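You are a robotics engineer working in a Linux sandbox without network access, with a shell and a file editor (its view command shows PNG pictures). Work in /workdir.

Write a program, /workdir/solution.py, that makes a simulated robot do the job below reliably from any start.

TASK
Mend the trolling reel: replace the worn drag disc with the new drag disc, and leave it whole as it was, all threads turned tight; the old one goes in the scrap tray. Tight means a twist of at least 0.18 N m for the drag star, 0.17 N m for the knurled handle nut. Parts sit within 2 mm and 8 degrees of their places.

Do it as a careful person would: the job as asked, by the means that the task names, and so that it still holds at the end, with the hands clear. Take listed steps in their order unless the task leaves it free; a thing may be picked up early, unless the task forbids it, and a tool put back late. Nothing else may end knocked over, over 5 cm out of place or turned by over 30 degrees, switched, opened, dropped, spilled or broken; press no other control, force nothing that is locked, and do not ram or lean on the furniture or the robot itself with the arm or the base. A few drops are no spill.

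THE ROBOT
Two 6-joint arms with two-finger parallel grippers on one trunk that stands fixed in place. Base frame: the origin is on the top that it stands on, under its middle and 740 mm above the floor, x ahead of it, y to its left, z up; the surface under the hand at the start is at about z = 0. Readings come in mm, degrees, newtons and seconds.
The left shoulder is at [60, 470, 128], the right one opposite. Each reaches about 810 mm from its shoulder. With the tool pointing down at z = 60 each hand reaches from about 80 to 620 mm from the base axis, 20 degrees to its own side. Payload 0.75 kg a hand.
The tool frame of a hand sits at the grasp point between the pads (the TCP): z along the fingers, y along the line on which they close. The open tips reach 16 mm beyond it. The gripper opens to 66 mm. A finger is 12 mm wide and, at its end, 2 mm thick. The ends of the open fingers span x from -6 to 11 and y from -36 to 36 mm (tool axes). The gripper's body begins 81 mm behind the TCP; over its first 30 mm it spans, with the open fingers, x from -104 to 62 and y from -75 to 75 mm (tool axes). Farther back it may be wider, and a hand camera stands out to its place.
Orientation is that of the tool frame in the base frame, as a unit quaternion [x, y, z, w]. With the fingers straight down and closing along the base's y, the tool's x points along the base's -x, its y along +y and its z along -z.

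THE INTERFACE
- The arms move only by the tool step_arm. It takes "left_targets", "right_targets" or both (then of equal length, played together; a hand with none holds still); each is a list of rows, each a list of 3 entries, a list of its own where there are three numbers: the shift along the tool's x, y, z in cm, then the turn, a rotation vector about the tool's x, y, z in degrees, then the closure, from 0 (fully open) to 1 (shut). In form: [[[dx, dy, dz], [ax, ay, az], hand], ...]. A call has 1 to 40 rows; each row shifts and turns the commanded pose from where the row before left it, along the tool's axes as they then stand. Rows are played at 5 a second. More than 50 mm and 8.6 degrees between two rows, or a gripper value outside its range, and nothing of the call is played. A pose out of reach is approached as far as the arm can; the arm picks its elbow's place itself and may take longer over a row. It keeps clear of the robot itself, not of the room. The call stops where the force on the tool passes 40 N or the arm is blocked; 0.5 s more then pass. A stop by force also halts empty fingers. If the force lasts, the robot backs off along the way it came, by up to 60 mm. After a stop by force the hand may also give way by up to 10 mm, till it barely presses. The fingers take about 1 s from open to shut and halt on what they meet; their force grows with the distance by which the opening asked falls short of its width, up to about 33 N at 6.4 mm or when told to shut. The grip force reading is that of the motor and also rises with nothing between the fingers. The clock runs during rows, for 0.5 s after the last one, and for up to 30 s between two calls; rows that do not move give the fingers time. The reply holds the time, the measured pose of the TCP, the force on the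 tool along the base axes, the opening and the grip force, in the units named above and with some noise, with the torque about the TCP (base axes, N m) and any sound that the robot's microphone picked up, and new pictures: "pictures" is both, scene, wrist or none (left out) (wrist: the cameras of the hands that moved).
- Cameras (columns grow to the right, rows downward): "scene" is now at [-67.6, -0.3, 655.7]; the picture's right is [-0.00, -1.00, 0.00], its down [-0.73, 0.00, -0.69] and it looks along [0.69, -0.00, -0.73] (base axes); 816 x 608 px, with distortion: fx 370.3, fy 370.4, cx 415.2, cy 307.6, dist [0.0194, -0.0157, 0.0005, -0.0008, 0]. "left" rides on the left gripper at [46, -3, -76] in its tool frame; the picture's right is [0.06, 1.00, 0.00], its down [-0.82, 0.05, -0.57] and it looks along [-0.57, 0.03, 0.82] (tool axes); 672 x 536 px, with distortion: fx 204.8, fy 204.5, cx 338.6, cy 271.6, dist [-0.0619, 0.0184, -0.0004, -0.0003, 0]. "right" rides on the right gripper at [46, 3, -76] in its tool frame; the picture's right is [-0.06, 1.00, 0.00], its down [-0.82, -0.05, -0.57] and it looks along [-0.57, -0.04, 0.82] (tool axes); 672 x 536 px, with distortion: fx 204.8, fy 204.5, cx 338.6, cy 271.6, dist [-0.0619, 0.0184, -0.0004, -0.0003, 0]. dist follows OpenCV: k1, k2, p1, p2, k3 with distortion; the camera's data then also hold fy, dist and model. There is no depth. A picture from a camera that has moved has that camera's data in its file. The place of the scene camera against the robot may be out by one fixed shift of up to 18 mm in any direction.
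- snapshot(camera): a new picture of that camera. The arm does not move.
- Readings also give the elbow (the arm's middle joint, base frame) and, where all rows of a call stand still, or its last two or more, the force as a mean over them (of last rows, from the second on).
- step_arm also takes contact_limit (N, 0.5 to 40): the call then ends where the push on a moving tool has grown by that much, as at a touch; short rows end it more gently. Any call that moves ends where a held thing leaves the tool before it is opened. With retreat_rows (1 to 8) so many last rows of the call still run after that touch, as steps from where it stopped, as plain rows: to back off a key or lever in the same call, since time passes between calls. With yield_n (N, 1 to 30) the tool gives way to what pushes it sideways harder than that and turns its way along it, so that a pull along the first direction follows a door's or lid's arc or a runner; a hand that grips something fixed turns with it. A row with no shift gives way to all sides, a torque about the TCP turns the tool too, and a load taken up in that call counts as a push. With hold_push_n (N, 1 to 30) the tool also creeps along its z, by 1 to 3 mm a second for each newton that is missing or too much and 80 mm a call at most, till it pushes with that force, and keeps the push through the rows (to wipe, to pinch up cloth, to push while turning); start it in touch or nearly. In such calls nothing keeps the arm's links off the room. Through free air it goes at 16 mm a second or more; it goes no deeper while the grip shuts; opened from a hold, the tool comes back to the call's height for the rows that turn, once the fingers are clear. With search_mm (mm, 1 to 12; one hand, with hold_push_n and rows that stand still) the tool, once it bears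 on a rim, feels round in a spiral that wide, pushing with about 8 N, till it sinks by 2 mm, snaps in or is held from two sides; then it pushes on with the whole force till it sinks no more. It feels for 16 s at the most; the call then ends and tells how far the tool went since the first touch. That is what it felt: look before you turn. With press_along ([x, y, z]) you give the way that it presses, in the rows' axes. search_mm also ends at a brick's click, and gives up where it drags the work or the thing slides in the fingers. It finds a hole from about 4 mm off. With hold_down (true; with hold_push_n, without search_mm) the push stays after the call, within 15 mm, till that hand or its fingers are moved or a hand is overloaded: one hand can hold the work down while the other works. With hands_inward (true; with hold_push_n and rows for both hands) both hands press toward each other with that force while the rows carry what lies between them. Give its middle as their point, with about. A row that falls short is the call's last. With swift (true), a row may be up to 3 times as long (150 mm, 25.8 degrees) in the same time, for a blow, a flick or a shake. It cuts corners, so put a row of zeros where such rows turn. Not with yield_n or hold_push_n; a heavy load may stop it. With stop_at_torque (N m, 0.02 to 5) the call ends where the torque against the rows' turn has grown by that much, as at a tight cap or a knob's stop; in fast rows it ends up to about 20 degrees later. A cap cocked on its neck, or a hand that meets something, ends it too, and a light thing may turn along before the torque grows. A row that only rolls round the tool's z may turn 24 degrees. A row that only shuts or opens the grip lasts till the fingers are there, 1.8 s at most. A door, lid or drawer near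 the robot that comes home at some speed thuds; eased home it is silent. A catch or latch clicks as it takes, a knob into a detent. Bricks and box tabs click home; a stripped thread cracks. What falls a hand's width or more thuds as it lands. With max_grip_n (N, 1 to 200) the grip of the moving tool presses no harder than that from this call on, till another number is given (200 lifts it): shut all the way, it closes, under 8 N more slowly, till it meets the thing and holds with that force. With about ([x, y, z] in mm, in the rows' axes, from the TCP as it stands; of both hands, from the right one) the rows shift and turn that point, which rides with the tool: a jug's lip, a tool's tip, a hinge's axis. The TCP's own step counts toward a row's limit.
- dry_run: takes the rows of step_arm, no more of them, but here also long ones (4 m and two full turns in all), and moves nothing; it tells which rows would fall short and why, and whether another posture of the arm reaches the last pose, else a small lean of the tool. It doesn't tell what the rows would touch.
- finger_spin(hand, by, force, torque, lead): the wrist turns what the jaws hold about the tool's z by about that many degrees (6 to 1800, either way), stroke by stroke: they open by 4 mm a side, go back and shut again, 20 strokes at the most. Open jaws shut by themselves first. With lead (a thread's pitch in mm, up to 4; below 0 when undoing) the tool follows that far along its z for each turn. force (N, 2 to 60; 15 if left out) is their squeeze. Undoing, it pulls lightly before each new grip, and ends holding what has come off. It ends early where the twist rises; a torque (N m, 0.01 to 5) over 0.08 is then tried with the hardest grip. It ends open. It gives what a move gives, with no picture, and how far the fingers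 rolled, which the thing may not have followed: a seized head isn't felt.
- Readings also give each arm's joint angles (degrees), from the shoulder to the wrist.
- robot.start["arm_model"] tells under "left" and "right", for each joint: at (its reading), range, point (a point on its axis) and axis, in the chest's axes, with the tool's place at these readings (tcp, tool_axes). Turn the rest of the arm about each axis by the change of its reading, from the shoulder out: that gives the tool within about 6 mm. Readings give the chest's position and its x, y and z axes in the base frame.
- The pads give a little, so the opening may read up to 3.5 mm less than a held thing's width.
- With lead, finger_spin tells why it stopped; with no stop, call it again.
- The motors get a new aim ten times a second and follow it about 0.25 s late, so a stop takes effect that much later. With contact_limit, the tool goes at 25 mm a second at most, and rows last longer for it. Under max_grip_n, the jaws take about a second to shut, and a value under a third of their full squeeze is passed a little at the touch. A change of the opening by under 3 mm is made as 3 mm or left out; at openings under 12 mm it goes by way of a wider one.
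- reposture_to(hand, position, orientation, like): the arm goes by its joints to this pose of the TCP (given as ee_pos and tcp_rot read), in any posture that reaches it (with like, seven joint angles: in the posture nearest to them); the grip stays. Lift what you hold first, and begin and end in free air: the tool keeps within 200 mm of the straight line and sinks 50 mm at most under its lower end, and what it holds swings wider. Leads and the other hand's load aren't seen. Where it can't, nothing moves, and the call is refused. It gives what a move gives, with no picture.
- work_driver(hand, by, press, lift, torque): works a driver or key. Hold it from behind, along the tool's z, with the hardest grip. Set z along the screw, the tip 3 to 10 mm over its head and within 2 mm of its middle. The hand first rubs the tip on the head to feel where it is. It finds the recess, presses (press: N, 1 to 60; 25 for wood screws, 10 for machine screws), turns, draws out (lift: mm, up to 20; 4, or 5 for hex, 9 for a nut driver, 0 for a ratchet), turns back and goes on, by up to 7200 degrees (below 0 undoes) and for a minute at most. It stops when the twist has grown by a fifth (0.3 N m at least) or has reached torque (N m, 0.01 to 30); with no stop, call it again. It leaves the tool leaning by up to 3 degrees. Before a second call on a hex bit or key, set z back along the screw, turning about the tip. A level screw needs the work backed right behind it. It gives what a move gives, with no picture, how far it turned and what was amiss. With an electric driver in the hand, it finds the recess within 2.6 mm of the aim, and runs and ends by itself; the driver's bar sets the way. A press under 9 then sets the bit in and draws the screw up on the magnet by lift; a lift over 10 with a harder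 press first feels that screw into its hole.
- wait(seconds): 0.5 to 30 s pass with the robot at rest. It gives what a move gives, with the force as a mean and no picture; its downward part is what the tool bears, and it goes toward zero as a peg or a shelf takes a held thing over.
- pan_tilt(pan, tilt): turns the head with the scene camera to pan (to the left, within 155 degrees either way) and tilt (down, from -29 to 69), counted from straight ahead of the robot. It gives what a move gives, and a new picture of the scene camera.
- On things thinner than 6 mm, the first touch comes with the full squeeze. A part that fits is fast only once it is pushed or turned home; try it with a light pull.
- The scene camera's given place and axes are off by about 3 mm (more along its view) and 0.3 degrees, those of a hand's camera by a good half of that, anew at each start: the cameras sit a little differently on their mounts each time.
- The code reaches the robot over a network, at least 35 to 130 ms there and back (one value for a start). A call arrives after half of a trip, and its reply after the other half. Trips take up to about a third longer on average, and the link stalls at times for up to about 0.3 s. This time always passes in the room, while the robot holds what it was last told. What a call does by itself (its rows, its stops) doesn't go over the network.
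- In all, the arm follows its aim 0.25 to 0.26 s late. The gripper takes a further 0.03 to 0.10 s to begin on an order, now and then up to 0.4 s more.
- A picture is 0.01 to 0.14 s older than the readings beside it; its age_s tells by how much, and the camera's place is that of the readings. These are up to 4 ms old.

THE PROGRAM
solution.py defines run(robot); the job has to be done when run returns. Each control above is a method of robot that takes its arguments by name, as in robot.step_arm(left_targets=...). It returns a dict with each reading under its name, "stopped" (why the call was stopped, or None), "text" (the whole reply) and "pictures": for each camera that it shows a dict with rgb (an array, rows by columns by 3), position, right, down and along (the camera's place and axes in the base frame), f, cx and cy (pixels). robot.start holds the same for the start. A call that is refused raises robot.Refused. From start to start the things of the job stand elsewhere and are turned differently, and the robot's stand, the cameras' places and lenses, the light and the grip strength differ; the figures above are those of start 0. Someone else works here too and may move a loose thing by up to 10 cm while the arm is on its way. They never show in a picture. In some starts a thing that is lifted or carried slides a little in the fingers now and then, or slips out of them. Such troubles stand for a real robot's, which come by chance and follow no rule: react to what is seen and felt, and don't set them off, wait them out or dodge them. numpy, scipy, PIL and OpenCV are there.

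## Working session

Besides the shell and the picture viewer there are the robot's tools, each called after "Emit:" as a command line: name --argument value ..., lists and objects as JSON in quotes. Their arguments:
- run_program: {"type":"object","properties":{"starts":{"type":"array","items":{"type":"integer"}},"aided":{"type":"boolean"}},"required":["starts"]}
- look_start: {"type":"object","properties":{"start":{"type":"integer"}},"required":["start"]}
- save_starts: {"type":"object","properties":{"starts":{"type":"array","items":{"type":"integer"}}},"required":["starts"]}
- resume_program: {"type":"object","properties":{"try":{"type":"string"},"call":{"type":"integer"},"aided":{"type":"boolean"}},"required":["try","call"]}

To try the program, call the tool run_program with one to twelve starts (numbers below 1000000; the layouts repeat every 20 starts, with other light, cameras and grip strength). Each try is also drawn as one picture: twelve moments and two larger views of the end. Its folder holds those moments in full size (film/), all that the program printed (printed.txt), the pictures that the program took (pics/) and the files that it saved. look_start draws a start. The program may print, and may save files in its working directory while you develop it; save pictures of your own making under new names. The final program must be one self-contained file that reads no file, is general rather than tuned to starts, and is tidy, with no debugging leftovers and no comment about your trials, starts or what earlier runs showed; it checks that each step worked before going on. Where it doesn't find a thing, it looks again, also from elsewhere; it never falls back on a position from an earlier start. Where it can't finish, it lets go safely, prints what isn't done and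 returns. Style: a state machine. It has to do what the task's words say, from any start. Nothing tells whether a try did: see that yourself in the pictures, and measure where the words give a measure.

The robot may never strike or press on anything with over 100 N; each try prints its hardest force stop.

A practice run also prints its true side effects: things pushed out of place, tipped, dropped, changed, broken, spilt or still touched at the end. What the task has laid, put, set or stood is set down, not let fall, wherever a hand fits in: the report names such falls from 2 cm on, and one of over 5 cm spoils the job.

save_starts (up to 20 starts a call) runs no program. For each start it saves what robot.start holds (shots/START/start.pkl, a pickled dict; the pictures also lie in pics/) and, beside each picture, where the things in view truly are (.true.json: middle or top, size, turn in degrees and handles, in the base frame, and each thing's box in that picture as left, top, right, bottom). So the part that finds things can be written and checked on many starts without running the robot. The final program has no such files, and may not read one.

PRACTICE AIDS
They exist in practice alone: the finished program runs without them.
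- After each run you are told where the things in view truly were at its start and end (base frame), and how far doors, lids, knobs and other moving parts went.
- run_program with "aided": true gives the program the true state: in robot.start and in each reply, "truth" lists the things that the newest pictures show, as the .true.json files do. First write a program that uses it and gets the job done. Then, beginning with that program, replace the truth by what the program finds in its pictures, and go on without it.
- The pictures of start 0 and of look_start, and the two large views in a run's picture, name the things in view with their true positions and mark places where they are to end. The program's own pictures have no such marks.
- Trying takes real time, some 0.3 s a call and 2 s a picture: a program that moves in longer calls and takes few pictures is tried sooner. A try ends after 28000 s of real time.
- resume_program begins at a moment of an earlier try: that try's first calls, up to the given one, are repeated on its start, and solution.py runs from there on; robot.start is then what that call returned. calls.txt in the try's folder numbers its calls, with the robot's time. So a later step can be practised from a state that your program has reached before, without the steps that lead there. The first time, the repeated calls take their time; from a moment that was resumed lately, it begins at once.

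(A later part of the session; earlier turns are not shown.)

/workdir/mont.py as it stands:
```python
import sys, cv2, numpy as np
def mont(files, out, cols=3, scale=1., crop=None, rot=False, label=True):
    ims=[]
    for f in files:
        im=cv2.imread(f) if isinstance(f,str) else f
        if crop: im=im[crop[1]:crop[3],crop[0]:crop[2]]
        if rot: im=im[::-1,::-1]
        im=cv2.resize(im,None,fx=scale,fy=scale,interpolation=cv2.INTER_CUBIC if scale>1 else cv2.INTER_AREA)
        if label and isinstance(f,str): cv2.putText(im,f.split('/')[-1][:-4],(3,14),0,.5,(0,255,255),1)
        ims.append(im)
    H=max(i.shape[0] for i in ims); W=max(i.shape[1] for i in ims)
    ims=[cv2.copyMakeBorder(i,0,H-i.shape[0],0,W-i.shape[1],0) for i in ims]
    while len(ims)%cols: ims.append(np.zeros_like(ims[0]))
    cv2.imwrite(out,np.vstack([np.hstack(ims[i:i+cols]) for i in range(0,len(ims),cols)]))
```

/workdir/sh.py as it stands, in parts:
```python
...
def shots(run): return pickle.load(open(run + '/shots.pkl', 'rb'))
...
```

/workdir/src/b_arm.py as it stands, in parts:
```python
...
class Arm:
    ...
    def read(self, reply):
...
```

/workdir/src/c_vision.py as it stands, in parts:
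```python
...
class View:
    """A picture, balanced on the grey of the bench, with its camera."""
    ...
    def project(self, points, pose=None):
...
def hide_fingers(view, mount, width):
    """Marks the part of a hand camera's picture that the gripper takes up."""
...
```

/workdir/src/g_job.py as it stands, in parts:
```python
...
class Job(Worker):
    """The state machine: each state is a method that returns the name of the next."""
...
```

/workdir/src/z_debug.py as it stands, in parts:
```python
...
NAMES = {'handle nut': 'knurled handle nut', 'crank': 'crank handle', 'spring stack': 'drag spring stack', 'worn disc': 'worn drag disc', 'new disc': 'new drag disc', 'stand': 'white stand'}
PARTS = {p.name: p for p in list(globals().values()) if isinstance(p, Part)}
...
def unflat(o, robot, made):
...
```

```bash
cd /workdir; sed -n 290,540p src/g_job.py; cat src/z_debug.py src/x14.py
```

```text
        yaws = part.grip_yaws(rot, arm.aim[0])
        turns = np.r_[yaws[abs(yaws - arm.aim[0]).argmin()], arm.aim[1:]]
        goal, upright = part.grip_point(p, rot, turns), tilt(rot) < 1
        if not arm.move(goal + 4 * UP, turns, speed=40, contact_limit=25):
            self.bear_down(goal)
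        else:
            arm.settle(goal + 4 * UP, 0.5, 3, 1.5)
        if upright and p[2] < 1:
            tips = goal[2] - tips_at(0, turns)[2] - 5 * abs(hand_axes(turns)[2, 0])
            if not self.feel_height(goal - (tips - part.flange) * UP):
                raise Trouble("the fingers do not get down beside the %s" % part.name)
        arm.move(goal, speed=20, free=False)
        arm.settle(goal, 1.2, 2, 1.2)
        if not self.close_on(part, p, rot, 2.5 if upright else FULL_OPENING):
            raise Trouble("the fingers do not close on the %s" % part.name)
        del self.bench.lying[part]
        if not arm.lift(35, speed=70, free=False):
            self.let_go()
            raise Trouble("the %s is caught" % part.name)
        self.inspect_load(self.look())
        self.rounds[part] += not self.holds_square()
        self.leads.clear()
        return "route"

    # ------------------------------------------------------------ putting together

    def put_on(self):
        arm, part, bench = self.arm, self.part, self.bench
        axis = bench.reel.axis
        yaw = arm.yaw_range(axis(0))[1] if part.turns else 0.0
        if part is CRANK:
            veer = wrap(bench.crank_yaw - heading(DOWN @ arm.hold[1]) - arm.bearing(axis(0)))
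            yaw = arm.bearing(axis(0)) + (veer if abs(veer) < 155 else wrap(veer, 180))
        self.travel(self.hand_for(axis(SHAFT_TOP + 20), yaw), yaw)
        self.inspect_load(self.look())
        if not self.holds_square():
            self.rounds[part] += 1
            return "park"
        if part is CRANK:
            arm.aim = attitude(yaw + wrap(bench.crank_yaw - heading(DOWN @ arm.hold[1]) - yaw, 180))
        self.attempts += 1
        nudge = about_z(135 * self.attempts)[:, 0] * 1.2 * (self.attempts > 2)
        goal = self.hand_for(axis(SHAFT_TOP + 4) + nudge)
        arm.move(goal, speed=50)
        arm.settle(goal)
        arm.sounds.clear()
        if self.bear_down(self.hand_for(axis(part.seat + part.turns) + nudge)) > 4.5:
            raise Trouble("the %s does not go down the shaft" % part.name)
        self.last_seen = axis(part.seat)
        if part.turns:
            return "screw"
        arm.lift(0.3, free=False)
        self.let_go()
        return "press_home" if part is COVER else "withdraw"

    def press_home(self):
        """Push the cover onto its catch with both fingertips."""
        arm = self.arm
        top = tips_at(self.bench.reel.axis(COVER.seat + COVER.height), arm.aim)
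        arm.move(top + 8 * UP)
        arm.set_opening(34)
        arm.settle(top + 5 * UP)
        for depth in range(3, 22, 2):
            if any("snap" in sound for sound in arm.sounds) or arm.force[2] > 33:
                break
            arm.move(top - depth * UP, speed=20, free=False, still=2)
        arm.move(top + 3 * UP, speed=40, free=False)
        if not any("snap" in sound for sound in arm.sounds):
            raise Trouble("the gear cover does not snap home")
        return "withdraw"

    def screw(self):
        arm, part, reel = self.arm, self.part, self.bench.reel
        low = arm.yaw_range(reel.foot)[0]
        rot, turned = about_z(heading(arm.held()[1])), 0.0
        for stroke in range(int(part.turns * 2) + 6):
            before = arm.yaw()
            brisk = max(0.0, min(before - low, 360 * (part.turns - 0.5) - turned))
            free = brisk < 10 or arm.roll(-brisk, -brisk / 360, stop_at_torque=0.12)
            if free and arm.yaw() - low > 10:
                free = arm.roll(low - arm.yaw(), (low - arm.yaw()) / 360, 8.0, stop_at_torque=0.12)
            tight = not free and self.tighten(low - 10)
            turned += before - arm.yaw()
            if tight and turned < 360 * (part.turns - 1):
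                raise Trouble("the %s jams on its thread" % part.name)
            if tight:
                self.let_go()
                return "withdraw"
            if stroke == 0 and self.comes_away():
                raise Trouble("the %s does not take its thread" % part.name)
            p = reel.axis(part.seat + max(0.0, part.turns - turned / 360))
            rot = self.grip_anew(p, about_z(arm.yaw() - before) @ rot, 1)
        raise Trouble("the %s does not get tight" % part.name)

    def tighten(self, last_yaw):
        """Turn on in small steps until the twist, less the wrist's own friction, is well above what is asked."""
        arm, twists = self.arm, []
        while arm.yaw() > last_yaw and len(twists) < 25:
            arm.roll(-2.5, still=2)
            twists.append(-arm.twist - np.mean(arm.idle_twists))
            if len(twists) > 1 and min(twists[-2:]) > 1.6 * self.part.tight:
                return True
        return False

    def withdraw(self):
        arm = self.arm
        arm.lift(20)
        self.look()
        arm.move(arm.position() * FLAT + CRUISE * UP, speed=100)
        self.bench.fitted.append(self.part)
        self.attempts = 0
        return "decide"

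    # ------------------------------------------------------------ when a step has not worked

    def recover(self):
        """Keep the part if it is still held and free to move; otherwise clear the hand and look for it."""
        arm, axis = self.arm, self.bench.reel.axis
        if arm.load:
            self.last_seen = p = arm.held()[0]
            on_shaft = length((p - axis(0)) * FLAT) < 8 and p[2] < SHAFT_TOP + 10
            if arm.still_holds():
                if not on_shaft:
                    return "route"
                if self.part not in self.bench.fitted and self.comes_away():
                    self.lift_off()
                    return "park" if self.attempts % 3 == 2 else "route"
                self.let_go()
        return "search"

    def search(self):
        """Find the part anew: on the shaft, or lying somewhere in whatever pose."""
        part, bench = self.part, self.bench
        self.rounds[part] += 1
        if self.rounds[part] > MOST_ROUNDS:
            return "give_up"
        self.use(self.arm if self.arm.calibrated else self.main)
        bench.lying.pop(part, None)
        bench.fitted = [other for other in bench.fitted if other is not part]
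        self.loose, self.margin = None, WARY_MARGIN
        near_shaft = length((self.last_seen - bench.reel.foot) * FLAT) < 90 and self.last_seen[2] > 80
        if not (near_shaft and self.search_shaft() or self.search_bench()):
            self.rounds[part] += 4
            self.leads.clear()
            raise Trouble("the %s is not to be found" % part.name)
        self.margin = MARGIN
        return "decide"

    def search_shaft(self):
        part, bench = self.part, self.bench
        self.use(self.main)
        for veer in (40, -50):
            view = self.peer(bench.reel.foot, CRUISE, veer)
            heights = np.arange(part.seat, SHAFT_TOP + 1, 2.0) if view else []
            merit, p, rot = best_of([found for z in heights for found in part.sight(view, bench.reel.axis(z), 1, 0, ON_SHAFT)])
            if merit > 1.1 and length((p - bench.reel.foot) * FLAT) < 3:
                z = np.clip(p[2], part.seat, part.seat + part.turns) if p[2] < part.seat + part.turns + 4 else p[2]
                self.loose = bench.reel.axis(z), about_z(heading(rot))
                bench.fitted.append(part)
                return True
        return False

    def search_bench(self):
        spots = [self.last_seen * FLAT + [87 * i, 100 * (j + i % 2 / 2), 0] for i in range(-6, 7) for j in range(-11, 12)]
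        spots = sorted((p for p in spots if 60 < p[0] < 560 and abs(p[1]) < 600), key=lambda p: length(p - self.last_seen))
        for arm, farthest in [(arm, far) for far in (220, np.inf) for arm in (self.arm, self.other(self.arm))]:
            for i, spot in enumerate(spots):
                if spot is None or length((spot - self.last_seen) * FLAT) > farthest:
                    continue
                if length(arm.within_reach(spot + 110 * UP) - spot - 110 * UP) > 60:
                    continue
                self.use(arm)
                view = self.peer(spot, 105)
                if view:
                    spots[i] = None
                    merit, p, rot = self.likeliest(view, spot, 70)
                    if merit > 0.85 and self.confirm(p, rot):
                        return True
        return False

    def likeliest(self, view, spot, radius, spread=LEVEL):
        """Merit and pose of the best likeness of the part, in any way that it could lie near the spot."""
        part, bench = self.part, self.bench
        found = [entry for level in bench.levels(spot, radius + part.reach, part) for rest in part.grips
                 for entry in part.sight(view, spot * FLAT + level * UP, radius, rest, spread)]
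        return best_of([(merit, p, rot) for merit, p, rot in found if bench.bears(part, p, rot)
                        and sum(length(part.middle(p, rot) - lead) < 8 for lead in self.leads) < 2])

    def confirm(self, p, rot):
        """Look closely, from another side, at what seems to be the part, and note how it lies."""
        part, bench = self.part, self.bench
        middle = part.middle(p, rot)
        view = self.peer(middle, middle[2] + 60, 35)
        if view is None:
            return False
        merit, p, rot = self.likeliest(view, middle, 20)
        askew = self.likeliest(view, middle, 20, ASKEW) if len(bench.levels(middle, part.reach + 10, part)) > 1 else (0.0,)
        if max(merit, askew[0] - 0.15) < 1.0:
            return False
        bench.lay(part, *(askew[1:] if askew[0] - 0.15 > merit else bench.settled(part, p, rot)))
        self.leads.append(part.middle(*bench.lying[part]))
        if part is WORN:
            self.find_tray(view)
        return True

    # ------------------------------------------------------------ the end

    def inspect(self):
        """See that the worn disc still lies in the tray."""
        self.part, self.inspected = WORN, True
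        self.rest()
        view = self.overlook(*HEAD_POSES[0])
        seen = self.find_tray(view)
        self.last_seen = self.bench.lying[TRAY][0] + TRAY_FLOOR * UP
        merit, p, rot = best_of(WORN.sight(view, self.last_seen, 35))
        if not seen or merit < 1.0:
            return "search"
        self.bench.lay(WORN, p, rot)
        return "decide"

    def finish(self):
        self.rest()
        print("The new drag disc is fitted, the threads are tight and the worn disc lies in the scrap tray.")

    def give_up(self):
        """Set down what is held, take the hand clear and tell what is left undone."""
        arm, bench = self.arm, self.bench
        for step in (self.recover, self.park, self.put_down_here, self.rest) if bench else ():
            try:
                if arm.load or step == self.rest:
                    step()
            except (Trouble, self.robot.Refused):
                continue
        fitted = bench.fitted[:len(bench.fitted) - bool(self.loose)] if bench else [WORN]
        undone = ["the %s is not refitted" % part.name for part in WHOLE if part not in fitted]
        undone += ["the worn disc is not in the scrap tray"] * (not bench or not bench.in_tray(WORN))
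        print("Stopped, because %s. Not done: %s." % (self.reason, "; ".join(undone) or "the last check"))

    def put_down_here(self):
        try:
            self.bear_down(self.hand_for(self.arm.held()[0] * FLAT))
        finally:
            self.let_go()


def run(robot):
    Job(robot).run()


# ================= debug hooks
import pickle, time, traceback, os
np.set_printoptions(precision=1, suppress=True, linewidth=220)
LOG = open('log.txt', 'w'); SHOTS = []; TRUTH = {}; CFG = dict(resume=None, state=None, stop=None)
NAMES = {'handle nut': 'knurled handle nut', 'crank': 'crank handle', 'spring stack': 'drag spring stack', 'worn disc': 'worn drag disc', 'new disc': 'new drag disc', 'stand': 'white stand'}
PARTS = {p.name: p for p in list(globals().values()) if isinstance(p, Part)}
def log(*a): print(*a, file=LOG, flush=True)
class Proxy:
    def __init__(s, robot): s.r = robot; s.n = 0; s.start = robot.start; s.Refused = robot.Refused; s.t = 0
    def __getattr__(s, k):
        f = getattr(s.r, k)
        def g(*a, **kw):
            s.n += 1
            r = f(*a, **kw); s.t = r.get('time', s.t)
            odd = [l for l in r['text'].split('\n') if not l.startswith(('right_', 'left_', 'chest', 'head', 'time', 'left joints', 'right joints')) and k != 'snapshot' and 'changed by as much' not in l and not l.startswith('stops so far')]
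            if odd: log('    TEXT', s.n, odd)
            if 'pictures' in r and r['pictures']:
                for t in r.get('truth') or []:
                    if 'centre' in t:
                        o = TRUTH.get(t['name']); TRUTH[t['name']] = t
                        if o and np.abs(np.subtract(o['centre'], t['centre'])).max() > 3 and not (JOB.part and NAMES.get(JOB.part.name, JOB.part.name) == t['name']): log('    MOVED', t['name'], o['centre'], t['centre'])
            return r
        return g
def truth(part):
    t = TRUTH.get(NAMES.get(part.name, part.name))
    return '' if t is None else 'true [%g %g %g] yaw %g tilt %g' % (*(np.array(t['centre'][:2]) + SHIFT), t['foot_top_z'][0], t['yaw'], t['tilt'])
SHIFT = np.zeros(2)
def st(a):
    p, R = a.pose()
    return 'p %s lean %s yaw %.1f w %.1f f %s tw %.2f%s' % (p, a.attitude()[1:], a.yaw(), a.width, a.force, a.twist, ' STOP' if a.reply['stopped'] else '')
def hook(cls, name, after):
    f = getattr(cls, name)
    def g(self, *a, **k):
        r = f(self, *a, **k); after(self, r, *a, **k); return r
    setattr(cls, name, g)
def shot(job, v, *a, **k):
    a = job.arm
    SHOTS.append(dict(tag='%d %s %s' % (job.robot.n, STATE, job.part.name.split()[0] if job.part else ''), rgb=v.rgb, position=v.p, right=v.rot[:, 0], down=v.rot[:, 1], along=v.rot[:, 2], f=v.matrix[0, 0], fy=v.matrix[1, 1], cx=v.matrix[0, 2], cy=v.matrix[1, 2], dist=v.dist, hand=a.pose(), width=a.width, q=a.q, mount=a.calibration.mounted(), truth=dict(TRUTH), side=a.side, bench=flat(job.bench, set()), reel=(job.bench.reel.foot, job.bench.reel.yaw), load=a.load and a.load.name, hold=a.hold, part=job.part and job.part.name))
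hook(Worker, 'look', shot)
def fitlog(reel, r, view, p, rough=False):
    if r is not None:
        dR = r[1] @ view.rot.T; e = r[0] + dR @ (p - view.p) - p
        log('    reel #%d at' % len(SHOTS), p - reel.foot, 'innov', e, angles(dR), 'sd %.1f' % np.sqrt(np.trace(r[2][:3, :3])))
hook(Reel, 'fit', fitlog)
SCORES = []
hook(Part, 'candidates', lambda s, r, *a, **k: SCORES.__setitem__(slice(None), ['%.2f' % c[0] for c in r[:4]] + ['|']))
hook(Part, 'fit', lambda s, r, *a, **k: SCORES.append('%.2f' % r[2]))
hook(Part, 'locate', lambda s, r, view, middle, rot, radius, *a, **k: log('    locate #%d' % (len(SHOTS) - 1), s.name, 'r', radius, *(('at', r[0], 'off', r[0] - middle, 'rot', angles(r[1])) if r else ('NONE',)), *SCORES, truth(s)))
def pose_text(m, p, rot): return 'none' if p is None else '%.2f %s tilt %.0f yaw %.0f' % (m, p, tilt(rot), heading(rot))
hook(Job, 'likeliest', lambda s, r, view, spot, radius, spread=LEVEL: log('    likeliest #%d' % (len(SHOTS) - 1), spot, radius, 'askew' * (spread is ASKEW), pose_text(*r), truth(s.part)))
hook(Job, 'search_shaft', lambda s, r: log('    on shaft #%d' % (len(SHOTS) - 1), r, s.loose and s.loose[0], truth(s.part)))
hook(Job, 'find_tray', lambda s, r, v: log('    tray', r, s.bench.lying[TRAY][0], truth(TRAY)))
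hook(Worker, 'best_place', lambda s, r, *a: log('  place', *r))
hook(Worker, 'inspect_load', lambda s, r, *a: log('    hold', s.arm.hold[0], angles(DOWN @ s.arm.hold[1])))
hook(Worker, 'close_on', lambda s, r, part, p, rot, *a: log('  close', r, WIDTH, 'err', s.arm.pose()[0] - part.grip_point(p, rot, s.arm.aim), st(s.arm)))
hook(Worker, 'bear_down', lambda s, r, p, *a, **k: log('  bear above %.1f' % r, 'err', s.arm.pose()[0] - p, st(s.arm)))
hook(Arm, 'set_opening', lambda s, r, w, **k: w == 0 and WIDTH.__setitem__(0, s.width)); WIDTH = [0]
hook(Worker, 'comes_away', lambda s, r: log('  pull', r, st(s.arm)))
hook(Arm, 'roll', lambda s, r, deg, *a, **k: s.load and log('  roll %.0f' % deg, st(s), 'idle %.2f' % np.mean(s.idle_twists or [0])))
def flat(o, seen):
    if isinstance(o, Proxy): return ('__robot',)
    if isinstance(o, Part): return ('__part', o.name)
    if type(o).__module__ == Arm.__module__ and not isinstance(o, type):
        if id(o) in seen: return ('__ref', id(o))
        seen.add(id(o)); return ('__obj', type(o).__name__, id(o), {k: flat(v, seen) for k, v in o.__dict__.items() if k != 'reply'})
    if isinstance(o, dict): return ('__dict', type(o).__name__, [(flat(k, seen), flat(v, seen)) for k, v in o.items()])
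    if isinstance(o, (list, tuple)): return ('__seq', type(o).__name__, [flat(v, seen) for v in o])
    return o
def unflat(o, robot, made):
    if not isinstance(o, tuple): return o
    u = lambda v: unflat(v, robot, made)
    if o[0] == '__robot': return robot
    if o[0] == '__part': return PARTS[o[1]]
    if o[0] == '__ref': return made[o[1]]
    if o[0] == '__obj':
        x = made[o[2]] = globals()[o[1]].__new__(globals()[o[1]]); x.__dict__.update({k: u(v) for k, v in o[3].items()}); return x
    if o[0] == '__dict':
        import collections
        return (collections.Counter if o[1] == 'Counter' else dict)({u(k): u(v) for k, v in o[2]})
    return dict(list=list, tuple=tuple)[o[1]](u(v) for v in o[2])
STATE = ''; JOB = None
class Halt(BaseException): pass
def state_hook(name):
    f = getattr(Job, name)
    def g(self):
        global STATE
        STATE = name
        if name not in ('decide', 'route'):
            log('== %s %s [%s] call %d t %.0f' % (name, self.part.name if self.part else '', self.arm.side if self.arm else '', self.robot.n, self.robot.t))
            os.makedirs('ck', exist_ok=True); pickle.dump((name, flat(self, set())), open('ck/%d.pkl' % self.robot.n, 'wb'))
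            if self.bench and 'knurled handle nut' in START: SHIFT[:] = self.bench.reel.foot[:2] - START['knurled handle nut']['centre'][:2]
            if CFG['stop'] and CFG['stop'](self, name): raise Halt
        try:
            if CFG.get('before'): CFG['before'](self, name)
            return f(self)
        except (Trouble, self.robot.Refused) as e:
            log('  RAISED', repr(e), st(self.arm) if self.arm else ''); raise
    setattr(Job, name, g)
def run(robot):
    global JOB, START
    for n in list(vars(Job)):
        if n in 'survey decide take_off route park hand_over scrap fetch pick_up put_on screw withdraw press_home finish search give_up recover inspect'.split(): state_hook(n)
    robot = Proxy(robot)
    START = {t['name']: t for t in robot.start.get('truth') or [] if 'centre' in t}; TRUTH.update(START)
    try:
        if CFG['resume']:
            path, n = CFG['resume']; state, o = pickle.load(open('/workdir/runs/%s/ck/%d.pkl' % (path, n), 'rb')); robot.n = n
            START = {t['name']: t for t in pickle.load(open('/workdir/shots/%d/start.pkl' % (int(path.split('start')[1]) % 20), 'rb')).get('truth') or [] if 'centre' in t}
            JOB = unflat(o, robot, {})
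            for a in JOB.arms: a.read(robot.start)
            JOB.run(CFG['state'] or state)
        else:
            JOB = Job(robot); JOB.run()
    except Halt: pass
    except Exception: log(traceback.format_exc()); print(traceback.format_exc()[-90:])
    finally:
        log('END call', robot.n, 't', robot.t); pickle.dump(SHOTS, open('shots.pkl', 'wb'))
# throw-away: drop every part somewhere on its way, then photograph where they lie
RNG = np.random.default_rng(int(time.time()))
def drop(self):
    arm = self.arm; foot = self.bench.reel.foot
    a = RNG.uniform(-60, 200); goal = foot + about_z(a)[:, 0] * 220 + 75 * UP
    goal = arm.within_reach(goal, 0, 0.95); goal[0] = np.clip(goal[0], 170, 380)
    path = self.way(goal, arm.yaw() + RNG.uniform(-30, 30) * 0)
    far = [i for i, q in enumerate(path or []) if length((arm.calibration.hand(q)[0] - foot) * FLAT) > 32]
    if far:
        k = far[min(len(far) - 1, int(RNG.uniform(0, 1) ** 1.5 * 4))]
        arm.follow(path[:k + 1], still=0)
    log('  DROP at', arm.held()[0] - foot); self.let_go(); arm.lift(40)
    self.margin = WARY_MARGIN
    if self.part is WORN: return 'tour'
    return 'decide'
def tour(self):
    self.rest(); self.overlook(0, 60)
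    for part in [WORN] + ABOVE_THE_DISC:
        t = TRUTH.get(NAMES.get(part.name, part.name)); log('LIES', part.name, t)
        if not t: continue
        self.part = part; c = np.r_[t['centre'][:2] + SHIFT, t['centre'][2]]
        if c[2] < -20 or length(self.arm.within_reach(c * FLAT + 110 * UP) - c * FLAT - 110 * UP) > 90: continue
        for k, (off, h, veer) in enumerate(((about_z(RNG.uniform(0, 360))[:, 0] * RNG.uniform(20, 60), 105, 0), (0, c[2] + 60, 35), (0, c[2] + 60, -25))):
            try:
                if self.peer(c + off, h, veer): SHOTS[-1].update(kind=k, spot=c + off, shift=SHIFT.copy())
            except Trouble as e: log('  tour', e)
Job.park = Job.hand_over = Job.scrap = drop; Job.tour = tour
```

```bash
cd /workdir; ls runs/031*; grep -v 'reel #' runs/031/start23/log.txt | cut -c1-210 | head -90
```

```text
runs/031_start20:
calls.txt
ck
film
film.png
log.txt
pics
printed.txt
shots.pkl
solution.py

runs/031_start23:
calls.txt
ck
film
film.png
log.txt
pics
printed.txt
shots.pkl
solution.py

runs/031_start26:
calls.txt
ck
film
film.png
log.txt
pics
printed.txt
shots.pkl
solution.py

runs/031_start29:
calls.txt
ck
film
film.png
log.txt
pics
printed.txt
shots.pkl
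solution.py

runs/031_start32:
calls.txt
ck
film
film.png
log.txt
pics
printed.txt
shots.pkl
solution.pygrep: runs/031/start23/log.txt: No such file or directory
```

```bash
cd /workdir; grep -v 'reel #' runs/031_start23/log.txt | cut -c1-190 | head -80
```

```text
== survey  [] call 0 t 0
== take_off handle nut [right] call 1 t 1
  bear above 0.3 err [ 0.2 -0.   0.3] p [292.6 187.7 184.3] lean [0.1 0. ] yaw -50.5 w 12.4 f [ 2.4 -3.8  6.8] tw -0.16
  close True [23.9] err [-0.1  0.3 -0.9] p [287.7 191.9 170.6] lean [-0.  -0.2] yaw -210.9 w 23.9 f [ 2.1 -2.3  0.5] tw 0.01
  roll 320 p [289.6 193.6 171.3] lean [ 0.4 -0.2] yaw 109.2 w 23.9 f [ 4.9 -3.9  4.7] tw 0.15 idle 0.00
  pull False p [289.6 193.5 171.3] lean [ 0.1 -0.2] yaw 109.2 w 23.9 f [ 6.1 -9.7  0.2] tw -0.08
  close True [23.5] err [-1.   0.8 -0.2] p [286.8 192.3 172.2] lean [-0.1 -0.4] yaw -209.9 w 23.5 f [ 1.4 -2.2  0.6] tw -0.04
  roll 319 p [289.6 194.1 173.1] lean [ 0.2 -0.4] yaw 109.2 w 23.3 f [ 7.8 -5.8  3.9] tw 0.14 idle 0.08
  pull False p [289.4 194.1 173.3] lean [-0.1  0. ] yaw 109.4 w 23.3 f [ 6.9 -8.7  1.4] tw -0.12
  close True [23.5] err [-0.9  0.7 -0.3] p [287.  192.2 172.9] lean [-0.4 -0.3] yaw -211.0 w 23.5 f [0.  2.5 1.8] tw 0.08
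  roll 320 p [289.4 194.3 173.3] lean [ 0.3 -0.6] yaw 108.8 w 23.5 f [ 3.3 -1.7  7.5] tw 0.12 idle 0.09
  pull False p [289.4 194.3 173.3] lean [ 0.1 -0.3] yaw 108.5 w 23.5 f [ 5.8 -7.2  1.1] tw -0.02
  close True [23.7] err [ 1.  -0.3  1.2] p [288.8 191.2 175.4] lean [0.1 0.2] yaw -210.1 w 23.7 f [-3.2  2.  -1. ] tw -0.08
  roll 320 p [290.2 192.2 176.2] lean [ 0.5 -0.4] yaw 108.8 w 23.7 f [ 1.5 -2.9  3.8] tw 0.13 idle 0.10
  pull False p [290.1 192.3 176.3] lean [ 0.2 -0.5] yaw 108.4 w 23.7 f [ 6.6 -7.8 -0.8] tw -0.09
  close True [23.7] err [-0.6  0.3  0.5] p [287.2 191.8 175.6] lean [-0.3 -0.1] yaw -210.6 w 23.7 f [ 6.1 -5.4  0.3] tw -0.13
  roll 320 p [289.7 193.8 176.4] lean [-0.1 -0.1] yaw 109.0 w 23.7 f [ 6.5 -5.9  2.2] tw 0.16 idle 0.10
  pull False p [289.7 193.8 176.4] lean [ 0.  -0.1] yaw 109.1 w 23.7 f [ 5.9 -4.9 -0.1] tw -0.13
  close True [23.9] err [ 0.2 -0.   0.6] p [288.  191.5 176.5] lean [-0.  -0.2] yaw -210.2 w 23.9 f [ 1.9 -1.7 -0.6] tw -0.07
  roll 320 p [289.9 193.1 177.3] lean [ 0.1 -0.2] yaw 108.5 w 23.9 f [ 6.5 -6.3 -0.2] tw 0.11 idle 0.10
  pull False p [289.8 193.3 177.7] lean [ 0.1 -0.1] yaw 108.7 w 23.9 f [ 7.7 -6.9  1.8] tw 0.16
  close True [23.9] err [-1.   0.8  0.2] p [286.8 192.3 177.1] lean [ 0.  -0.4] yaw -210.4 w 23.9 f [ 5.6 -5.2  0.3] tw 0.07
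  roll 320 p [289.1 194.1 178.4] lean [ 0.1 -0.4] yaw 109.7 w 23.9 f [ 5.6 -4.4 -0.5] tw 0.12 idle 0.10
  pull True p [289.4 193.6 187.2] lean [ 0.1 -0.2] yaw 109.8 w 23.9 f [ 0.3 -1.3 -5.1] tw -0.11
== park handle nut [left] call 91 t 154
  DROP at [ -0.   -0.5 179.3]
== take_off crank [left] call 93 t 157
    MOVED knurled handle nut [300.0, 200.0, 160.0] [300.0, 200.0, 166.0]
  close False [21.0] err [1.3 0.  0.3] p [291.7 187.  162.1] lean [0.3 0.2] yaw -89.9 w 34.0 f [ 2.  -1.7  0.6] tw 0.07
  RAISED Trouble('the fingers do not close on the crank') p [291.7 187.  162.1] lean [0.3 0.2] yaw -89.9 w 34.0 f [ 2.  -1.7  0.6] tw 0.07
== recover crank [left] call 105 t 175
== search crank [left] call 105 t 175
    on shaft #12 False None true [290.4 190 145] yaw -90 tilt 0
    likeliest #13 [290.4 190.    0. ] 70  1.28 [235.2 201.9   9.5] tilt 92 yaw 90 true [290.4 190 145] yaw -90 tilt 0
    likeliest #14 [250.2 201.9   9.1] 20  0.80 [245.2 180.5  19.7] tilt 92 yaw -90 true [290.4 190 145] yaw -90 tilt 0
    likeliest #14 [250.2 201.9   9.1] 20 askew 0.89 [245.2 179.3  19.3] tilt 100 yaw -90 true [290.4 190 145] yaw -90 tilt 0
    likeliest #15 [290.4  90.    0. ] 70  0.91 [263.2 152.5  98.1] tilt 92 yaw -84 true [290.4 190 145] yaw -90 tilt 0
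    likeliest #16 [248.3 150.9  97.6] 20  0.52 [249.8 133.  174.4] tilt 180 yaw 61 true [290.4 190 145] yaw -90 tilt 0
    likeliest #16 [248.3 150.9  97.6] 20 askew 0.55 [249.7 133.  174.4] tilt 178 yaw 60 true [290.4 190 145] yaw -90 tilt 0
    likeliest #17 [290.4 290.    0. ] 70  0.94 [261.  217.7  75.9] tilt 92 yaw -91 true [290.4 190 145] yaw -90 tilt 0
    likeliest #18 [246.  218.   75.4] 20  0.91 [265.8 247.5  98. ] tilt 93 yaw -0 true [290.4 190 145] yaw -90 tilt 0
    likeliest #18 [246.  218.   75.4] 20 askew 1.13 [265.4 246.7 101.3] tilt 102 yaw 1 true [290.4 190 145] yaw -90 tilt 0
    likeliest #19 [203.4 140.    0. ] 70  1.36 [280.9 118.6  31.4] tilt 92 yaw -0 true [290.4 190 145] yaw -90 tilt 0
    likeliest #20 [280.8 103.6  30.9] 20  0.63 [268.8 115.7 143. ] tilt 92 yaw 102 true [290.4 190 145] yaw -90 tilt 0
    likeliest #20 [280.8 103.6  30.9] 20 askew 0.86 [255.8 126.   98.2] tilt 103 yaw 90 true [290.4 190 145] yaw -90 tilt 0
    likeliest #21 [203.4 240.    0. ] 70  1.27 [280.5 260.7   9.7] tilt 92 yaw 180 true [290.4 190 145] yaw -90 tilt 0
    likeliest #22 [280.5 275.7   9.3] 20  0.81 [298.2 255.2   9.1] tilt 93 yaw -180 true [290.4 190 145] yaw -90 tilt 0
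    likeliest #22 [280.5 275.7   9.3] 20 askew 0.99 [299.1 255.2  10.6] tilt 103 yaw 180 true [290.4 190 145] yaw -90 tilt 0
    likeliest #23 [377.4 140.    0. ] 70  1.31 [335.7 119.6  18.7] tilt 92 yaw -180 true [290.4 190 145] yaw -90 tilt 0
    likeliest #24 [335.7 134.6  18.3] 20  1.33 [329.6 118.7  17.7] tilt 91 yaw -180 true [290.4 190 145] yaw -90 tilt 0
    likeliest #24 [335.7 134.6  18.3] 20 askew 1.35 [329.9 119.   10.8] tilt 88 yaw -180 true [290.4 190 145] yaw -90 tilt 0
== take_off drag star [left] call 134 t 544
    TEXT 146 ['stopped in row 2 (left hand): the force on the tool passed its limit at 43 N (the readings are from after the stop); the commanded pose is now the measured one']
    TEXT 148 ['stopped in row 2 (left hand): the force on the tool passed its limit at 44 N (the readings are from after the stop); the commanded pose is now the measured one']
  close False [23.5] err [ 1.6 -1.1 13.8] p [289.  188.9 164.6] lean [1.5 1.8] yaw -180.4 w 61.9 f [-0.9  1.8 23.5] tw -0.06
  RAISED Trouble('the fingers do not close on the drag star') p [289.  188.9 164.6] lean [1.5 1.8] yaw -180.4 w 61.9 f [-0.9  1.8 23.5] tw -0.06
== recover drag star [left] call 151 t 602
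== search drag star [left] call 151 t 602
    on shaft #28 False None true [290.4 190 134] yaw -90 tilt 0
    likeliest #29 [290.4 190.    0. ] 70  0.62 [317.2 253.   -0.3] tilt 0 yaw 17 true [290.4 190 134] yaw -90 tilt 0
    likeliest #30 [290.4  90.    0. ] 70  0.71 [366.3 163.3  65.8] tilt 0 yaw 51 true [290.4 190 134] yaw -90 tilt 0
    likeliest #31 [290.4 290.    0. ] 70  0.69 [257.4 231.3  86.9] tilt 0 yaw 0 true [290.4 190 134] yaw -90 tilt 0
    likeliest #32 [203.4 140.    0. ] 70  0.58 [278.4 113.7  22. ] tilt 0 yaw 29 true [290.4 190 134] yaw -90 tilt 0
    likeliest #33 [203.4 240.    0. ] 70  0.70 [252.4 182.6 113.5] tilt 0 yaw 54 true [290.4 190 134] yaw -90 tilt 0
    likeliest #34 [377.4 140.    0. ] 70  0.62 [313.5 199.4 122.8] tilt 0 yaw 54 true [290.4 190 134] yaw -90 tilt 0
    likeliest #35 [377.4 240.    0. ] 70  none true [290.4 190 134] yaw -90 tilt 0
    likeliest #36 [203.4  40.    0. ] 70  none true [290.4 190 134] yaw -90 tilt 0
    likeliest #37 [203.4 340.    0. ] 70  none true [290.4 190 134] yaw -90 tilt 0
    likeliest #38 [377.4  40.    0. ] 70  0.46 [437.9 -35.4  22.4] tilt 0 yaw 13 true [290.4 190 134] yaw -90 tilt 0
    likeliest #39 [377.4 340.    0. ] 70  0.74 [397.  264.7  66.6] tilt 0 yaw 2 true [290.4 190 134] yaw -90 tilt 0
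    likeliest #40 [116.4 190.    0. ] 70  none true [290.4 190 134] yaw -90 tilt 0
    likeliest #41 [464.4 190.    0. ] 70  0.70 [389.3 138.5  65.8] tilt 0 yaw 31 true [290.4 190 134] yaw -90 tilt 0
    likeliest #42 [290.4 -10.    0. ] 70  none true [290.4 190 134] yaw -90 tilt 0
    likeliest #43 [290.4 390.    0. ] 70  none true [290.4 190 134] yaw -90 tilt 0
    likeliest #44 [116.4 290.    0. ] 70  none true [290.4 190 134] yaw -90 tilt 0
    likeliest #45 [464.4  90.    0. ] 70  0.70 [494.3  55.7  -0.3] tilt 0 yaw 1 true [290.4 190 134] yaw -90 tilt 0
    likeliest #46 [464.4 290.    0. ] 70  0.71 [525.5 224.5  90.1] tilt 0 yaw 13 true [290.4 190 134] yaw -90 tilt 0
    likeliest #47 [203.4 -60.    0. ] 70  none true [290.4 190 134] yaw -90 tilt 0
    likeliest #48 [203.4 440.    0. ] 70  none true [290.4 190 134] yaw -90 tilt 0
    likeliest #49 [377.4 -60.    0. ] 70  0.65 [423.5  -0.6  30. ] tilt 0 yaw 52 true [290.4 190 134] yaw -90 tilt 0
```

```bash
cd /workdir; grep -v 'reel #' runs/031_start29/log.txt | grep -v '  roll\|likeliest' | cut -c1-190 | head -90
```

```text
== survey  [] call 0 t 0
== take_off handle nut [right] call 1 t 1
  bear above 1.2 err [ 0.5 -0.7  1.2] p [306.7 147.9 185.2] lean [-0.1 -0.4] yaw -52.4 w 12.2 f [ 3.4 -3.3 11.7] tw 0.10
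  close True [24.0] err [ 1.4 -0.3  1.8] p [303.3 152.3 173.3] lean [0.1 0.6] yaw -212.5 w 24.0 f [ 2.3 -1.9 -0.9] tw 0.06
  pull False p [304.3 153.4 174.5] lean [ 0.1 -0.2] yaw 106.7 w 24.0 f [ 7.7 -9.4  1.7] tw -0.06
  close True [23.6] err [-0.2  0.4 -0.5] p [301.7 153.  171.9] lean [-0.4 -0.5] yaw -211.5 w 23.6 f [ 4.2 -6.8  0.3] tw -0.14
  pull False p [304.3 154.1 172.7] lean [ 0. -0.] yaw 106.6 w 23.3 f [  8.9 -12.    0.7] tw -0.16
  close True [23.5] err [-0.3  0.8 -0.9] p [301.6 153.4 172.4] lean [ 0.  -0.7] yaw -212.1 w 23.5 f [-3.3  2.6  0.8] tw 0.01
  pull False p [303.9 155.  172.9] lean [ 0.3 -0. ] yaw 107.0 w 23.5 f [ 6.4 -7.7  1.6] tw -0.21
  close True [23.6] err [-0.4  0.9 -2.1] p [301.4 153.5 172. ] lean [-0.2 -0.2] yaw -212.2 w 23.6 f [ 6.9 -7.6  1.1] tw -0.02
  pull False p [303.7 155.4 173.1] lean [-0.   0.1] yaw 106.4 w 23.6 f [ 5.3 -7.1  0. ] tw -0.17
  close True [23.8] err [-1.   1.2  0.8] p [300.9 153.9 175.8] lean [ 0.  -0.3] yaw -212.6 w 23.8 f [-0.3  1.   2.4] tw 0.03
  pull False p [303.5 155.8 176.2] lean [ 0.1 -0.1] yaw 107.0 w 23.6 f [ 7.6 -9.4  2.8] tw -0.19
  close True [24.0] err [ 2.  -0.8  0.9] p [303.8 151.8 176.9] lean [-0.   0.4] yaw -212.1 w 24.0 f [-2.   4.3 -0.3] tw 0.13
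  pull False p [304.7 152.3 177.2] lean [ 0.1 -0. ] yaw 106.6 w 24.0 f [ 3.5 -6.3  0.8] tw -0.13
  close True [24.0] err [0.3 0.3 0.9] p [302.1 152.8 177.7] lean [-0.2 -0.1] yaw -211.8 w 24.0 f [ 4.9 -6.9  0.7] tw 0.17
  pull True p [304.2 153.9 185.2] lean [ 0.1 -0.3] yaw 107.5 w 24.0 f [ 0.7  0.5 -5.7] tw -0.03
== park handle nut [left] call 96 t 156
  DROP at [ 31.  -48.1 190.5]
    TEXT 98 ['heard: thud']
== take_off crank [left] call 99 t 161
    MOVED knurled handle nut [300.0, 150.0, 160.0] [357.0, 18.0, 8.0]
  close True [17.9] err [0.6 0.4 0. ] p [305.  148.4 161.8] lean [0.  0.2] yaw -89.6 w 17.9 f [ 4.6 -4.3 -0.4] tw 0.06
== park crank [left] call 115 t 181
  DROP at [-24.8  47.6 195.4]
== take_off drag star [left] call 118 t 186
    MOVED crank handle [300.0, 150.0, 160.0] [326.0, 329.0, 9.0]
  close True [55.9] err [-0.9  0.3  0.3] p [300.5 151.3 151.1] lean [-0.1 -0.2] yaw -179.7 w 55.9 f [ 2.5 -2.6  4.7] tw 0.10
  pull False p [304.1 156.  151.1] lean [ 0.2 -0.3] yaw 107.2 w 55.9 f [ 6.5 -8.2  1.7] tw -0.01
  close True [55.9] err [ 0.5  0.4 -0.4] p [302.  152.1 151.2] lean [-0.3 -0.1] yaw -192.8 w 55.9 f [ 0.8 -0.3  5.4] tw 0.06
  pull False p [304.3 154.6 151.2] lean [ 0.1 -0. ] yaw 107.4 w 55.9 f [ 7.  -8.7  2. ] tw -0.12
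  close True [55.9] err [0.9 0.2 0.1] p [302.3 151.8 152.5] lean [0.1 0.2] yaw -192.3 w 55.9 f [-1.6  0.8  1.3] tw -0.08
  pull False p [304.6 154.5 152.9] lean [-0.   0.1] yaw 107.3 w 55.9 f [ 5.5 -8.3 -0.4] tw -0.15
  close True [55.8] err [0.6 0.4 0.5] p [302.  152.1 153.8] lean [-0.1 -0.1] yaw -192.8 w 55.8 f [ 3.6 -4.8  4. ] tw -0.04
  pull True p [304.9 154.9 159.2] lean [ 0.3 -0.2] yaw 107.1 w 55.8 f [-0.6 -1.2 -5.4] tw -0.10
== park drag star [left] call 170 t 262
  DROP at [ -0.3  -0.3 175. ]
== take_off spacer sleeve [left] call 172 t 265
    TEXT 179 ['stopped in row 2 (left hand): the force on the tool passed its limit at 41 N (the readings are from after the stop); the commanded pose is now the measured one']
    TEXT 182 ['stopped in row 5 (left hand): the force on the tool passed its limit at 42 N (the readings are from after the stop); the commanded pose is now the measured one']
    TEXT 184 ['stopped in row 2 (left hand): the force on the tool passed its limit at 53 N (the readings are from after the stop); the commanded pose is now the measured one']
    TEXT 186 ['stopped in row 2 (left hand): the force on the tool passed its limit at 54 N (the readings are from after the stop); the commanded pose is now the measured one']
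  close False [7.7] err [-0.5  0.9 23.5] p [306.9 151.9 162.5] lean [-2.7 -1.8] yaw -0.0 w 32.6 f [-2.1  2.5 -1.2] tw 0.01
  RAISED Trouble('the fingers do not close on the spacer sleeve') p [306.9 151.9 162.5] lean [-2.7 -1.8] yaw -0.0 w 32.6 f [-2.1  2.5 -1.2] tw 0.01
== recover spacer sleeve [left] call 188 t 284
== search spacer sleeve [left] call 188 t 284
    on shaft #19 False None true [304.4 151 122] yaw -90 tilt 0
== take_off spring stack [left] call 197 t 301
    TEXT 202 ['stopped in row 2 (left hand): the force on the tool passed its limit at 40 N (the readings are from after the stop); the commanded pose is now the measured one']
    TEXT 204 ['stopped in row 2 (left hand): the force on the tool passed its limit at 52 N (the readings are from after the stop); the commanded pose is now the measured one']
    TEXT 207 ['stopped in row 5 (left hand): the force on the tool passed its limit at 41 N (the readings are from after the stop); the commanded pose is now the measured one']
    TEXT 208 ['stopped in row 2 (left hand): the force on the tool passed its limit at 40 N (the readings are from after the stop); the commanded pose is now the measured one']
    TEXT 210 ['stopped in row 2 (left hand): the force on the tool passed its limit at 47 N (the readings are from after the stop); the commanded pose is now the measured one']
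    TEXT 211 ['stopped in row 2 (left hand): the force on the tool passed its limit at 40 N (the readings are from after the stop); the commanded pose is now the measured one']
  close False [7.8] err [ 5.1  1.8 32.4] p [312.5 152.8 162.9] lean [-4.3 -4.7] yaw 0.0 w 38.8 f [ 1.1 -1.5  0.8] tw 0.00
  RAISED Trouble('the fingers do not close on the spring stack') p [312.5 152.8 162.9] lean [-4.3 -4.7] yaw 0.0 w 38.8 f [ 1.1 -1.5  0.8] tw 0.00
== recover spring stack [left] call 213 t 320
== search spring stack [left] call 213 t 320
    on shaft #25 False None true [304.4 151 114] yaw -90 tilt 0
== take_off gear cover [right] call 304 t 505
  close True [52.9] err [-1.2 -0.1  5.8] p [306.2 150.9 115.8] lean [-0.9 -1.8] yaw 0.0 w 52.9 f [-4.2  3.6  0.6] tw -0.07
    TEXT 321 ['heard: pop', 'stopped in row 7 (left hand): the force on the tool passed its limit at 50 N (the readings are from after the stop); the commanded pose is now the measured one']
  RAISED Trouble('the gear cover has slipped') p [307.7 150.9 146.9] lean [1.8 0.1] yaw 0.2 w 43.5 f [ 4.4 -6.   5.9] tw -0.03 STOP
== recover gear cover [left] call 321 t 532
  pull False p [307.7 151.  147.3] lean [ 0.3 -0. ] yaw -0.1 w 43.4 f [ 5.2 -7.2 -2.3] tw -0.16
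== search gear cover [left] call 325 t 537
    on shaft #71 False None true [304.4 151 89] yaw -84 tilt 0
  RAISED Trouble('the gear cover is not to be found') p [ 374.6 -587.4  101.1] lean [0.3 1.1] yaw -21.2 w 66.0 f [-8.2  2.4 -0.2] tw 0.06
== recover gear cover [right] call 449 t 870
== search gear cover [right] call 449 t 870
    on shaft #132 False None true [304.4 151 89] yaw -84 tilt 0
  RAISED Trouble('the gear cover is not to be found') p [ 376.2 -587.   103.7] lean [0.2 0.8] yaw -21.0 w 66.0 f [-6.4  1.6 -0.3] tw 0.16
== recover gear cover [right] call 573 t 1197
== search gear cover [right] call 573 t 1197
    on shaft #193 False None true [304.4 151 89] yaw -84 tilt 0
  RAISED Trouble('the gear cover is not to be found') p [ 377.8 -586.3   99.7] lean [0.3 0.9] yaw -21.2 w 66.0 f [-6.6  1.6  0.2] tw 0.13
== give_up gear cover [right] call 701 t 1565
END call 702 t 1568.3
```

```bash
cd /workdir; cat sh.py tw.py ed.py; grep -h LIES runs/031_start2[06]/log.txt runs/031_start32/log.txt | sed "s/'name'.*'centre'/c/" | cut -c1-170
```

```text
import sys, glob, pickle, cv2, numpy as np
from mont import mont
def last(k=0, start=None):
    d = sorted(glob.glob('runs/*' + ('' if start is None else f'_start{start}')))
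    return d[-1 - k]
def shots(run): return pickle.load(open(run + '/shots.pkl', 'rb'))
def show(run, tags, box=(260, 140, 420, 290), s=3, cols=4, out='v/a.png'):
    ims = []
    for i, d in enumerate(shots(run)):
        if tags is None or i in tags or d['tag'] in tags:
            im = cv2.resize(d['rgb'][box[1]:box[3], box[0]:box[2], ::-1], None, fx=s, fy=s, interpolation=cv2.INTER_CUBIC if s > 1 else cv2.INTER_AREA)
            cv2.putText(im, f"{i} {d['tag']}", (3, 14), 0, .5, (0, 255, 255), 1); ims.append(im)
    mont(ims, out, min(cols, len(ims)))
import importlib.util, os
def lib():
    ns = {}
    exec(''.join(open(f'/workdir/src/{n}.py').read() for n in ('a_head', 'b_arm', 'c_vision', 'd_parts', 'e_bench', 'f_hands', 'g_job')), ns)
    return ns
def overlay(L, d, curves, box, s=6, pose=None, gamma=1.):
    v = L['View'](d)
    im = cv2.resize(d['rgb'][box[1]:box[3], box[0]:box[2], ::-1], None, fx=s, fy=s, interpolation=cv2.INTER_CUBIC)
    if gamma != 1: im = (255 * (im / 255.) ** gamma).astype(np.uint8)
    for c in curves:
        px = (v.project(c, pose) - box[:2] + .5) * s - .5
        for x, y in px: cv2.circle(im, (int(round(x)), int(round(y))), 1, (0, 255, 0), -1)
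    return im
def rect(v, c, z, half, res=.2, gamma=.7, grid=5):
    hx, hy = half
    xs = np.arange(-hx, hx, res); ys = np.arange(-hy, hy, res)
    P = np.stack([*np.meshgrid(c[0] + xs, c[1] - ys), np.full((len(ys), len(xs)), z)], -1)
    im = cv2.remap(v.rgb[:, :, ::-1].copy(), *v.project(P).astype(np.float32).transpose(2, 0, 1), cv2.INTER_CUBIC)
    im = (255 * (im / 255.) ** gamma).astype(np.uint8)
    if grid:
        for gx in range(-int(hx // grid) * grid, int(hx) + 1, grid):
            for gy in range(-int(hy // grid) * grid, int(hy) + 1, grid):
                cv2.circle(im, (int((gx + hx) / res), int((gy + hy) / res)), 2 if gx == 0 or gy == 0 else 1, (0, 255, 0), -1)
    return im
# offline test of the way planner from a checkpoint
import pickle, sys, time, numpy as np
src=''.join(open(f'/workdir/src/{n}.py').read() for n in ('a_head','b_arm','c_vision','d_parts','e_bench','f_hands', 'g_job','z_debug')).replace("open('log.txt', 'w')","sys.stdout")
exec(src)
def load(run,n):
    state,o=pickle.load(open(f'runs/{run}/ck/{n}.pkl','rb'))
    job=unflat(o,None,{})
    return job
if __name__=='__main__':
    job=load('026_start3',166)
    job.bench.leaflet=None
    for a in job.arms:
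        c=Chain(pickle.load(open('shots/3/start.pkl','rb')),a.side); a.chain.side=c.side; a.chain.limits=c.limits
    t=time.time(); path=job.way(np.array([260,460,72.]),110); print(time.time()-t)
    for q in path: print(job.arm.calibration.hand(q)[0], job.arm.yaw(q))
    t=time.time(); path=job.way(np.array([300,-60,72.]),0); print(time.time()-t)
    for q in path: print(job.arm.calibration.hand(q)[0], job.arm.yaw(q))
def sub(f, *pairs):
    f = '/workdir/src/' + f + '.py'
    s=open(f).read()
    for a,b in pairs:
        assert a in s, a
        s=s.replace(a,b)
    open(f,'w').write(s)
def between(f, start, end, new):
    f = '/workdir/src/' + f + '.py'
    s=open(f).read()
    i=s.index(start); j=s.index(end, i + 1) if end else len(s)
    open(f,'w').write(s[:i]+new+s[j:])
LIES worn disc {c: [254.0, 243.0, 15.0], 'size': [38.0, 36.0, 6.0], 'yaw': -93.0, 'tilt': 0, 'foot_top_z': [12.0, 18.0]}
LIES pressure plate {c: [331.0, 233.0, 99.0], 'size': [38.0, 36.0, 12.0], 'yaw': -84.0, 'tilt': 17, 'foot_top_z': [86.0, 112.0]}
LIES gear cover {c: [207.0, 333.0, 11.0], 'size': [54.0, 53.0, 22.0], 'yaw': -167.0, 'tilt': 180, 'foot_top_z': [0.0, 22.0]}
LIES spring stack {c: [219.0, 257.0, 4.0], 'size': [24.0, 23.0, 8.0], 'yaw': -99.0, 'tilt': 180, 'foot_top_z': [0.0, 8.0]}
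LIES spacer sleeve {c: [300.0, 200.0, 128.0], 'size': [18.0, 17.0, 12.0], 'yaw': -90.0, 'tilt': 0, 'foot_top_z': [122.0, 134.0]}
LIES drag star {c: [457.0, 234.0, 5.0], 'size': [57.0, 50.0, 9.0], 'yaw': 162.0, 'tilt': 0, 'foot_top_z': [0.0, 9.0]}
LIES crank {c: [345.0, 221.0, 103.0], 'size': [120.0, 19.0, 30.0], 'yaw': -90.0, 'tilt': 0, 'foot_top_z': [88.0, 118.0]}
LIES handle nut {c: [125.0, 349.0, 12.0], 'size': [25.0, 25.0, 16.0], 'yaw': -51.0, 'tilt': 90, 'foot_top_z': [-5.0, 30.0]}
LIES worn disc {c: [342.0, 112.0, 91.0], 'size': [38.0, 36.0, 6.0], 'yaw': -88.0, 'tilt': 0, 'foot_top_z': [88.0, 94.0]}
LIES pressure plate {c: [389.0, 253.0, 6.0], 'size': [38.0, 36.0, 12.0], 'yaw': 180.0, 'tilt': 180, 'foot_top_z': [0.0, 12.0]}
LIES gear cover {c: [310.0, -17.0, 14.0], 'size': [54.0, 53.0, 22.0], 'yaw': 55.0, 'tilt': 7, 'foot_top_z': [-1.0, 30.0]}
LIES spring stack {c: [376.0, 409.0, 4.0], 'size': [24.0, 23.0, 8.0], 'yaw': 113.0, 'tilt': 0, 'foot_top_z': [0.0, 8.0]}
LIES spacer sleeve {c: [187.0, 164.0, 9.0], 'size': [18.0, 17.0, 12.0], 'yaw': -172.0, 'tilt': 90, 'foot_top_z': [-4.0, 21.0]}
LIES drag star {c: [233.0, 201.0, 12.0], 'size': [57.0, 50.0, 9.0], 'yaw': -17.0, 'tilt': 164, 'foot_top_z': [-2.0, 26.0]}
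LIES crank {c: [278.0, 288.0, 9.0], 'size': [120.0, 19.0, 30.0], 'yaw': 58.0, 'tilt': 92, 'foot_top_z': [-1.0, 19.0]}
LIES handle nut {c: [130.0, 2.0, 12.0], 'size': [25.0, 25.0, 16.0], 'yaw': -98.0, 'tilt': 90, 'foot_top_z': [-5.0, 30.0]}
LIES worn disc {c: [394.0, 40.0, 3.0], 'size': [38.0, 36.0, 6.0], 'yaw': 21.0, 'tilt': 0, 'foot_top_z': [0.0, 6.0]}
LIES pressure plate {c: [387.0, 249.0, 28.0], 'size': [38.0, 36.0, 12.0], 'yaw': -163.0, 'tilt': 0, 'foot_top_z': [22.0, 34.0]}
LIES gear cover {c: [379.0, 266.0, 11.0], 'size': [54.0, 53.0, 22.0], 'yaw': -151.0, 'tilt': 0, 'foot_top_z': [0.0, 22.0]}
LIES spring stack {c: [328.0, 254.0, 4.0], 'size': [24.0, 23.0, 8.0], 'yaw': 39.0, 'tilt': 180, 'foot_top_z': [0.0, 8.0]}
LIES spacer sleeve {c: [176.0, 139.0, 6.0], 'size': [18.0, 17.0, 12.0], 'yaw': -87.0, 'tilt': 180, 'foot_top_z': [0.0, 12.0]}
LIES drag star {c: [207.0, 221.0, 5.0], 'size': [57.0, 50.0, 9.0], 'yaw': 148.0, 'tilt': 180, 'foot_top_z': [0.0, 9.0]}
LIES crank {c: [167.0, 268.0, 9.0], 'size': [120.0, 19.0, 30.0], 'yaw': -167.0, 'tilt': 92, 'foot_top_z': [-1.0, 19.0]}
LIES handle nut {c: [237.0, 93.0, 8.0], 'size': [25.0, 25.0, 16.0], 'yaw': -95.0, 'tilt': 0, 'foot_top_z': [0.0, 16.0]}
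```

```bash
cd /workdir; cat > an30.py <<'E'
import sys, time, pickle, numpy as np
exec(open('tw.py').read().split("if __name__")[0])
from sh import shots
def view_of(d):
    v = View(d); hide_fingers(v, d['mount'], d['width']); return v
def job_of(d):
    j = Job.__new__(Job); j.bench = unflat(d['bench'], None, {}); j.leads = []; j.part = PARTS[d['part']] if d['part'] else None; return j
def true_centre(d, part):
    t = d['truth'].get(NAMES.get(part.name, part.name))
    return np.r_[t['centre'][:2] + d['shift'], t['centre'][2]], t
E
cat > an31.py <<'E'
exec(open('an30.py').read())
from mont import mont
ims=[]
for s in (20,26,32):
    for i,d in enumerate(shots(f'runs/031_start{s}')):
        if d.get('kind')==1:
            v=view_of(d); part=PARTS[d['part']]; c,t=true_centre(d,part); u=v.project(c).astype(int)
            im=np.pad(d['rgb'],((100,100),(100,100),(0,0)))[u[1]:u[1]+200,u[0]:u[0]+200,::-1]
            im=cv2.resize(im,None,fx=1.25,fy=1.25,interpolation=cv2.INTER_CUBIC)
            cv2.putText(im,f'{s}/{i} {part.name}',(3,14),0,.45,(0,255,255),1); ims.append(im)
mont(ims,'v/a.png',6)
E
python an31.py
```

```text
(no output)
```

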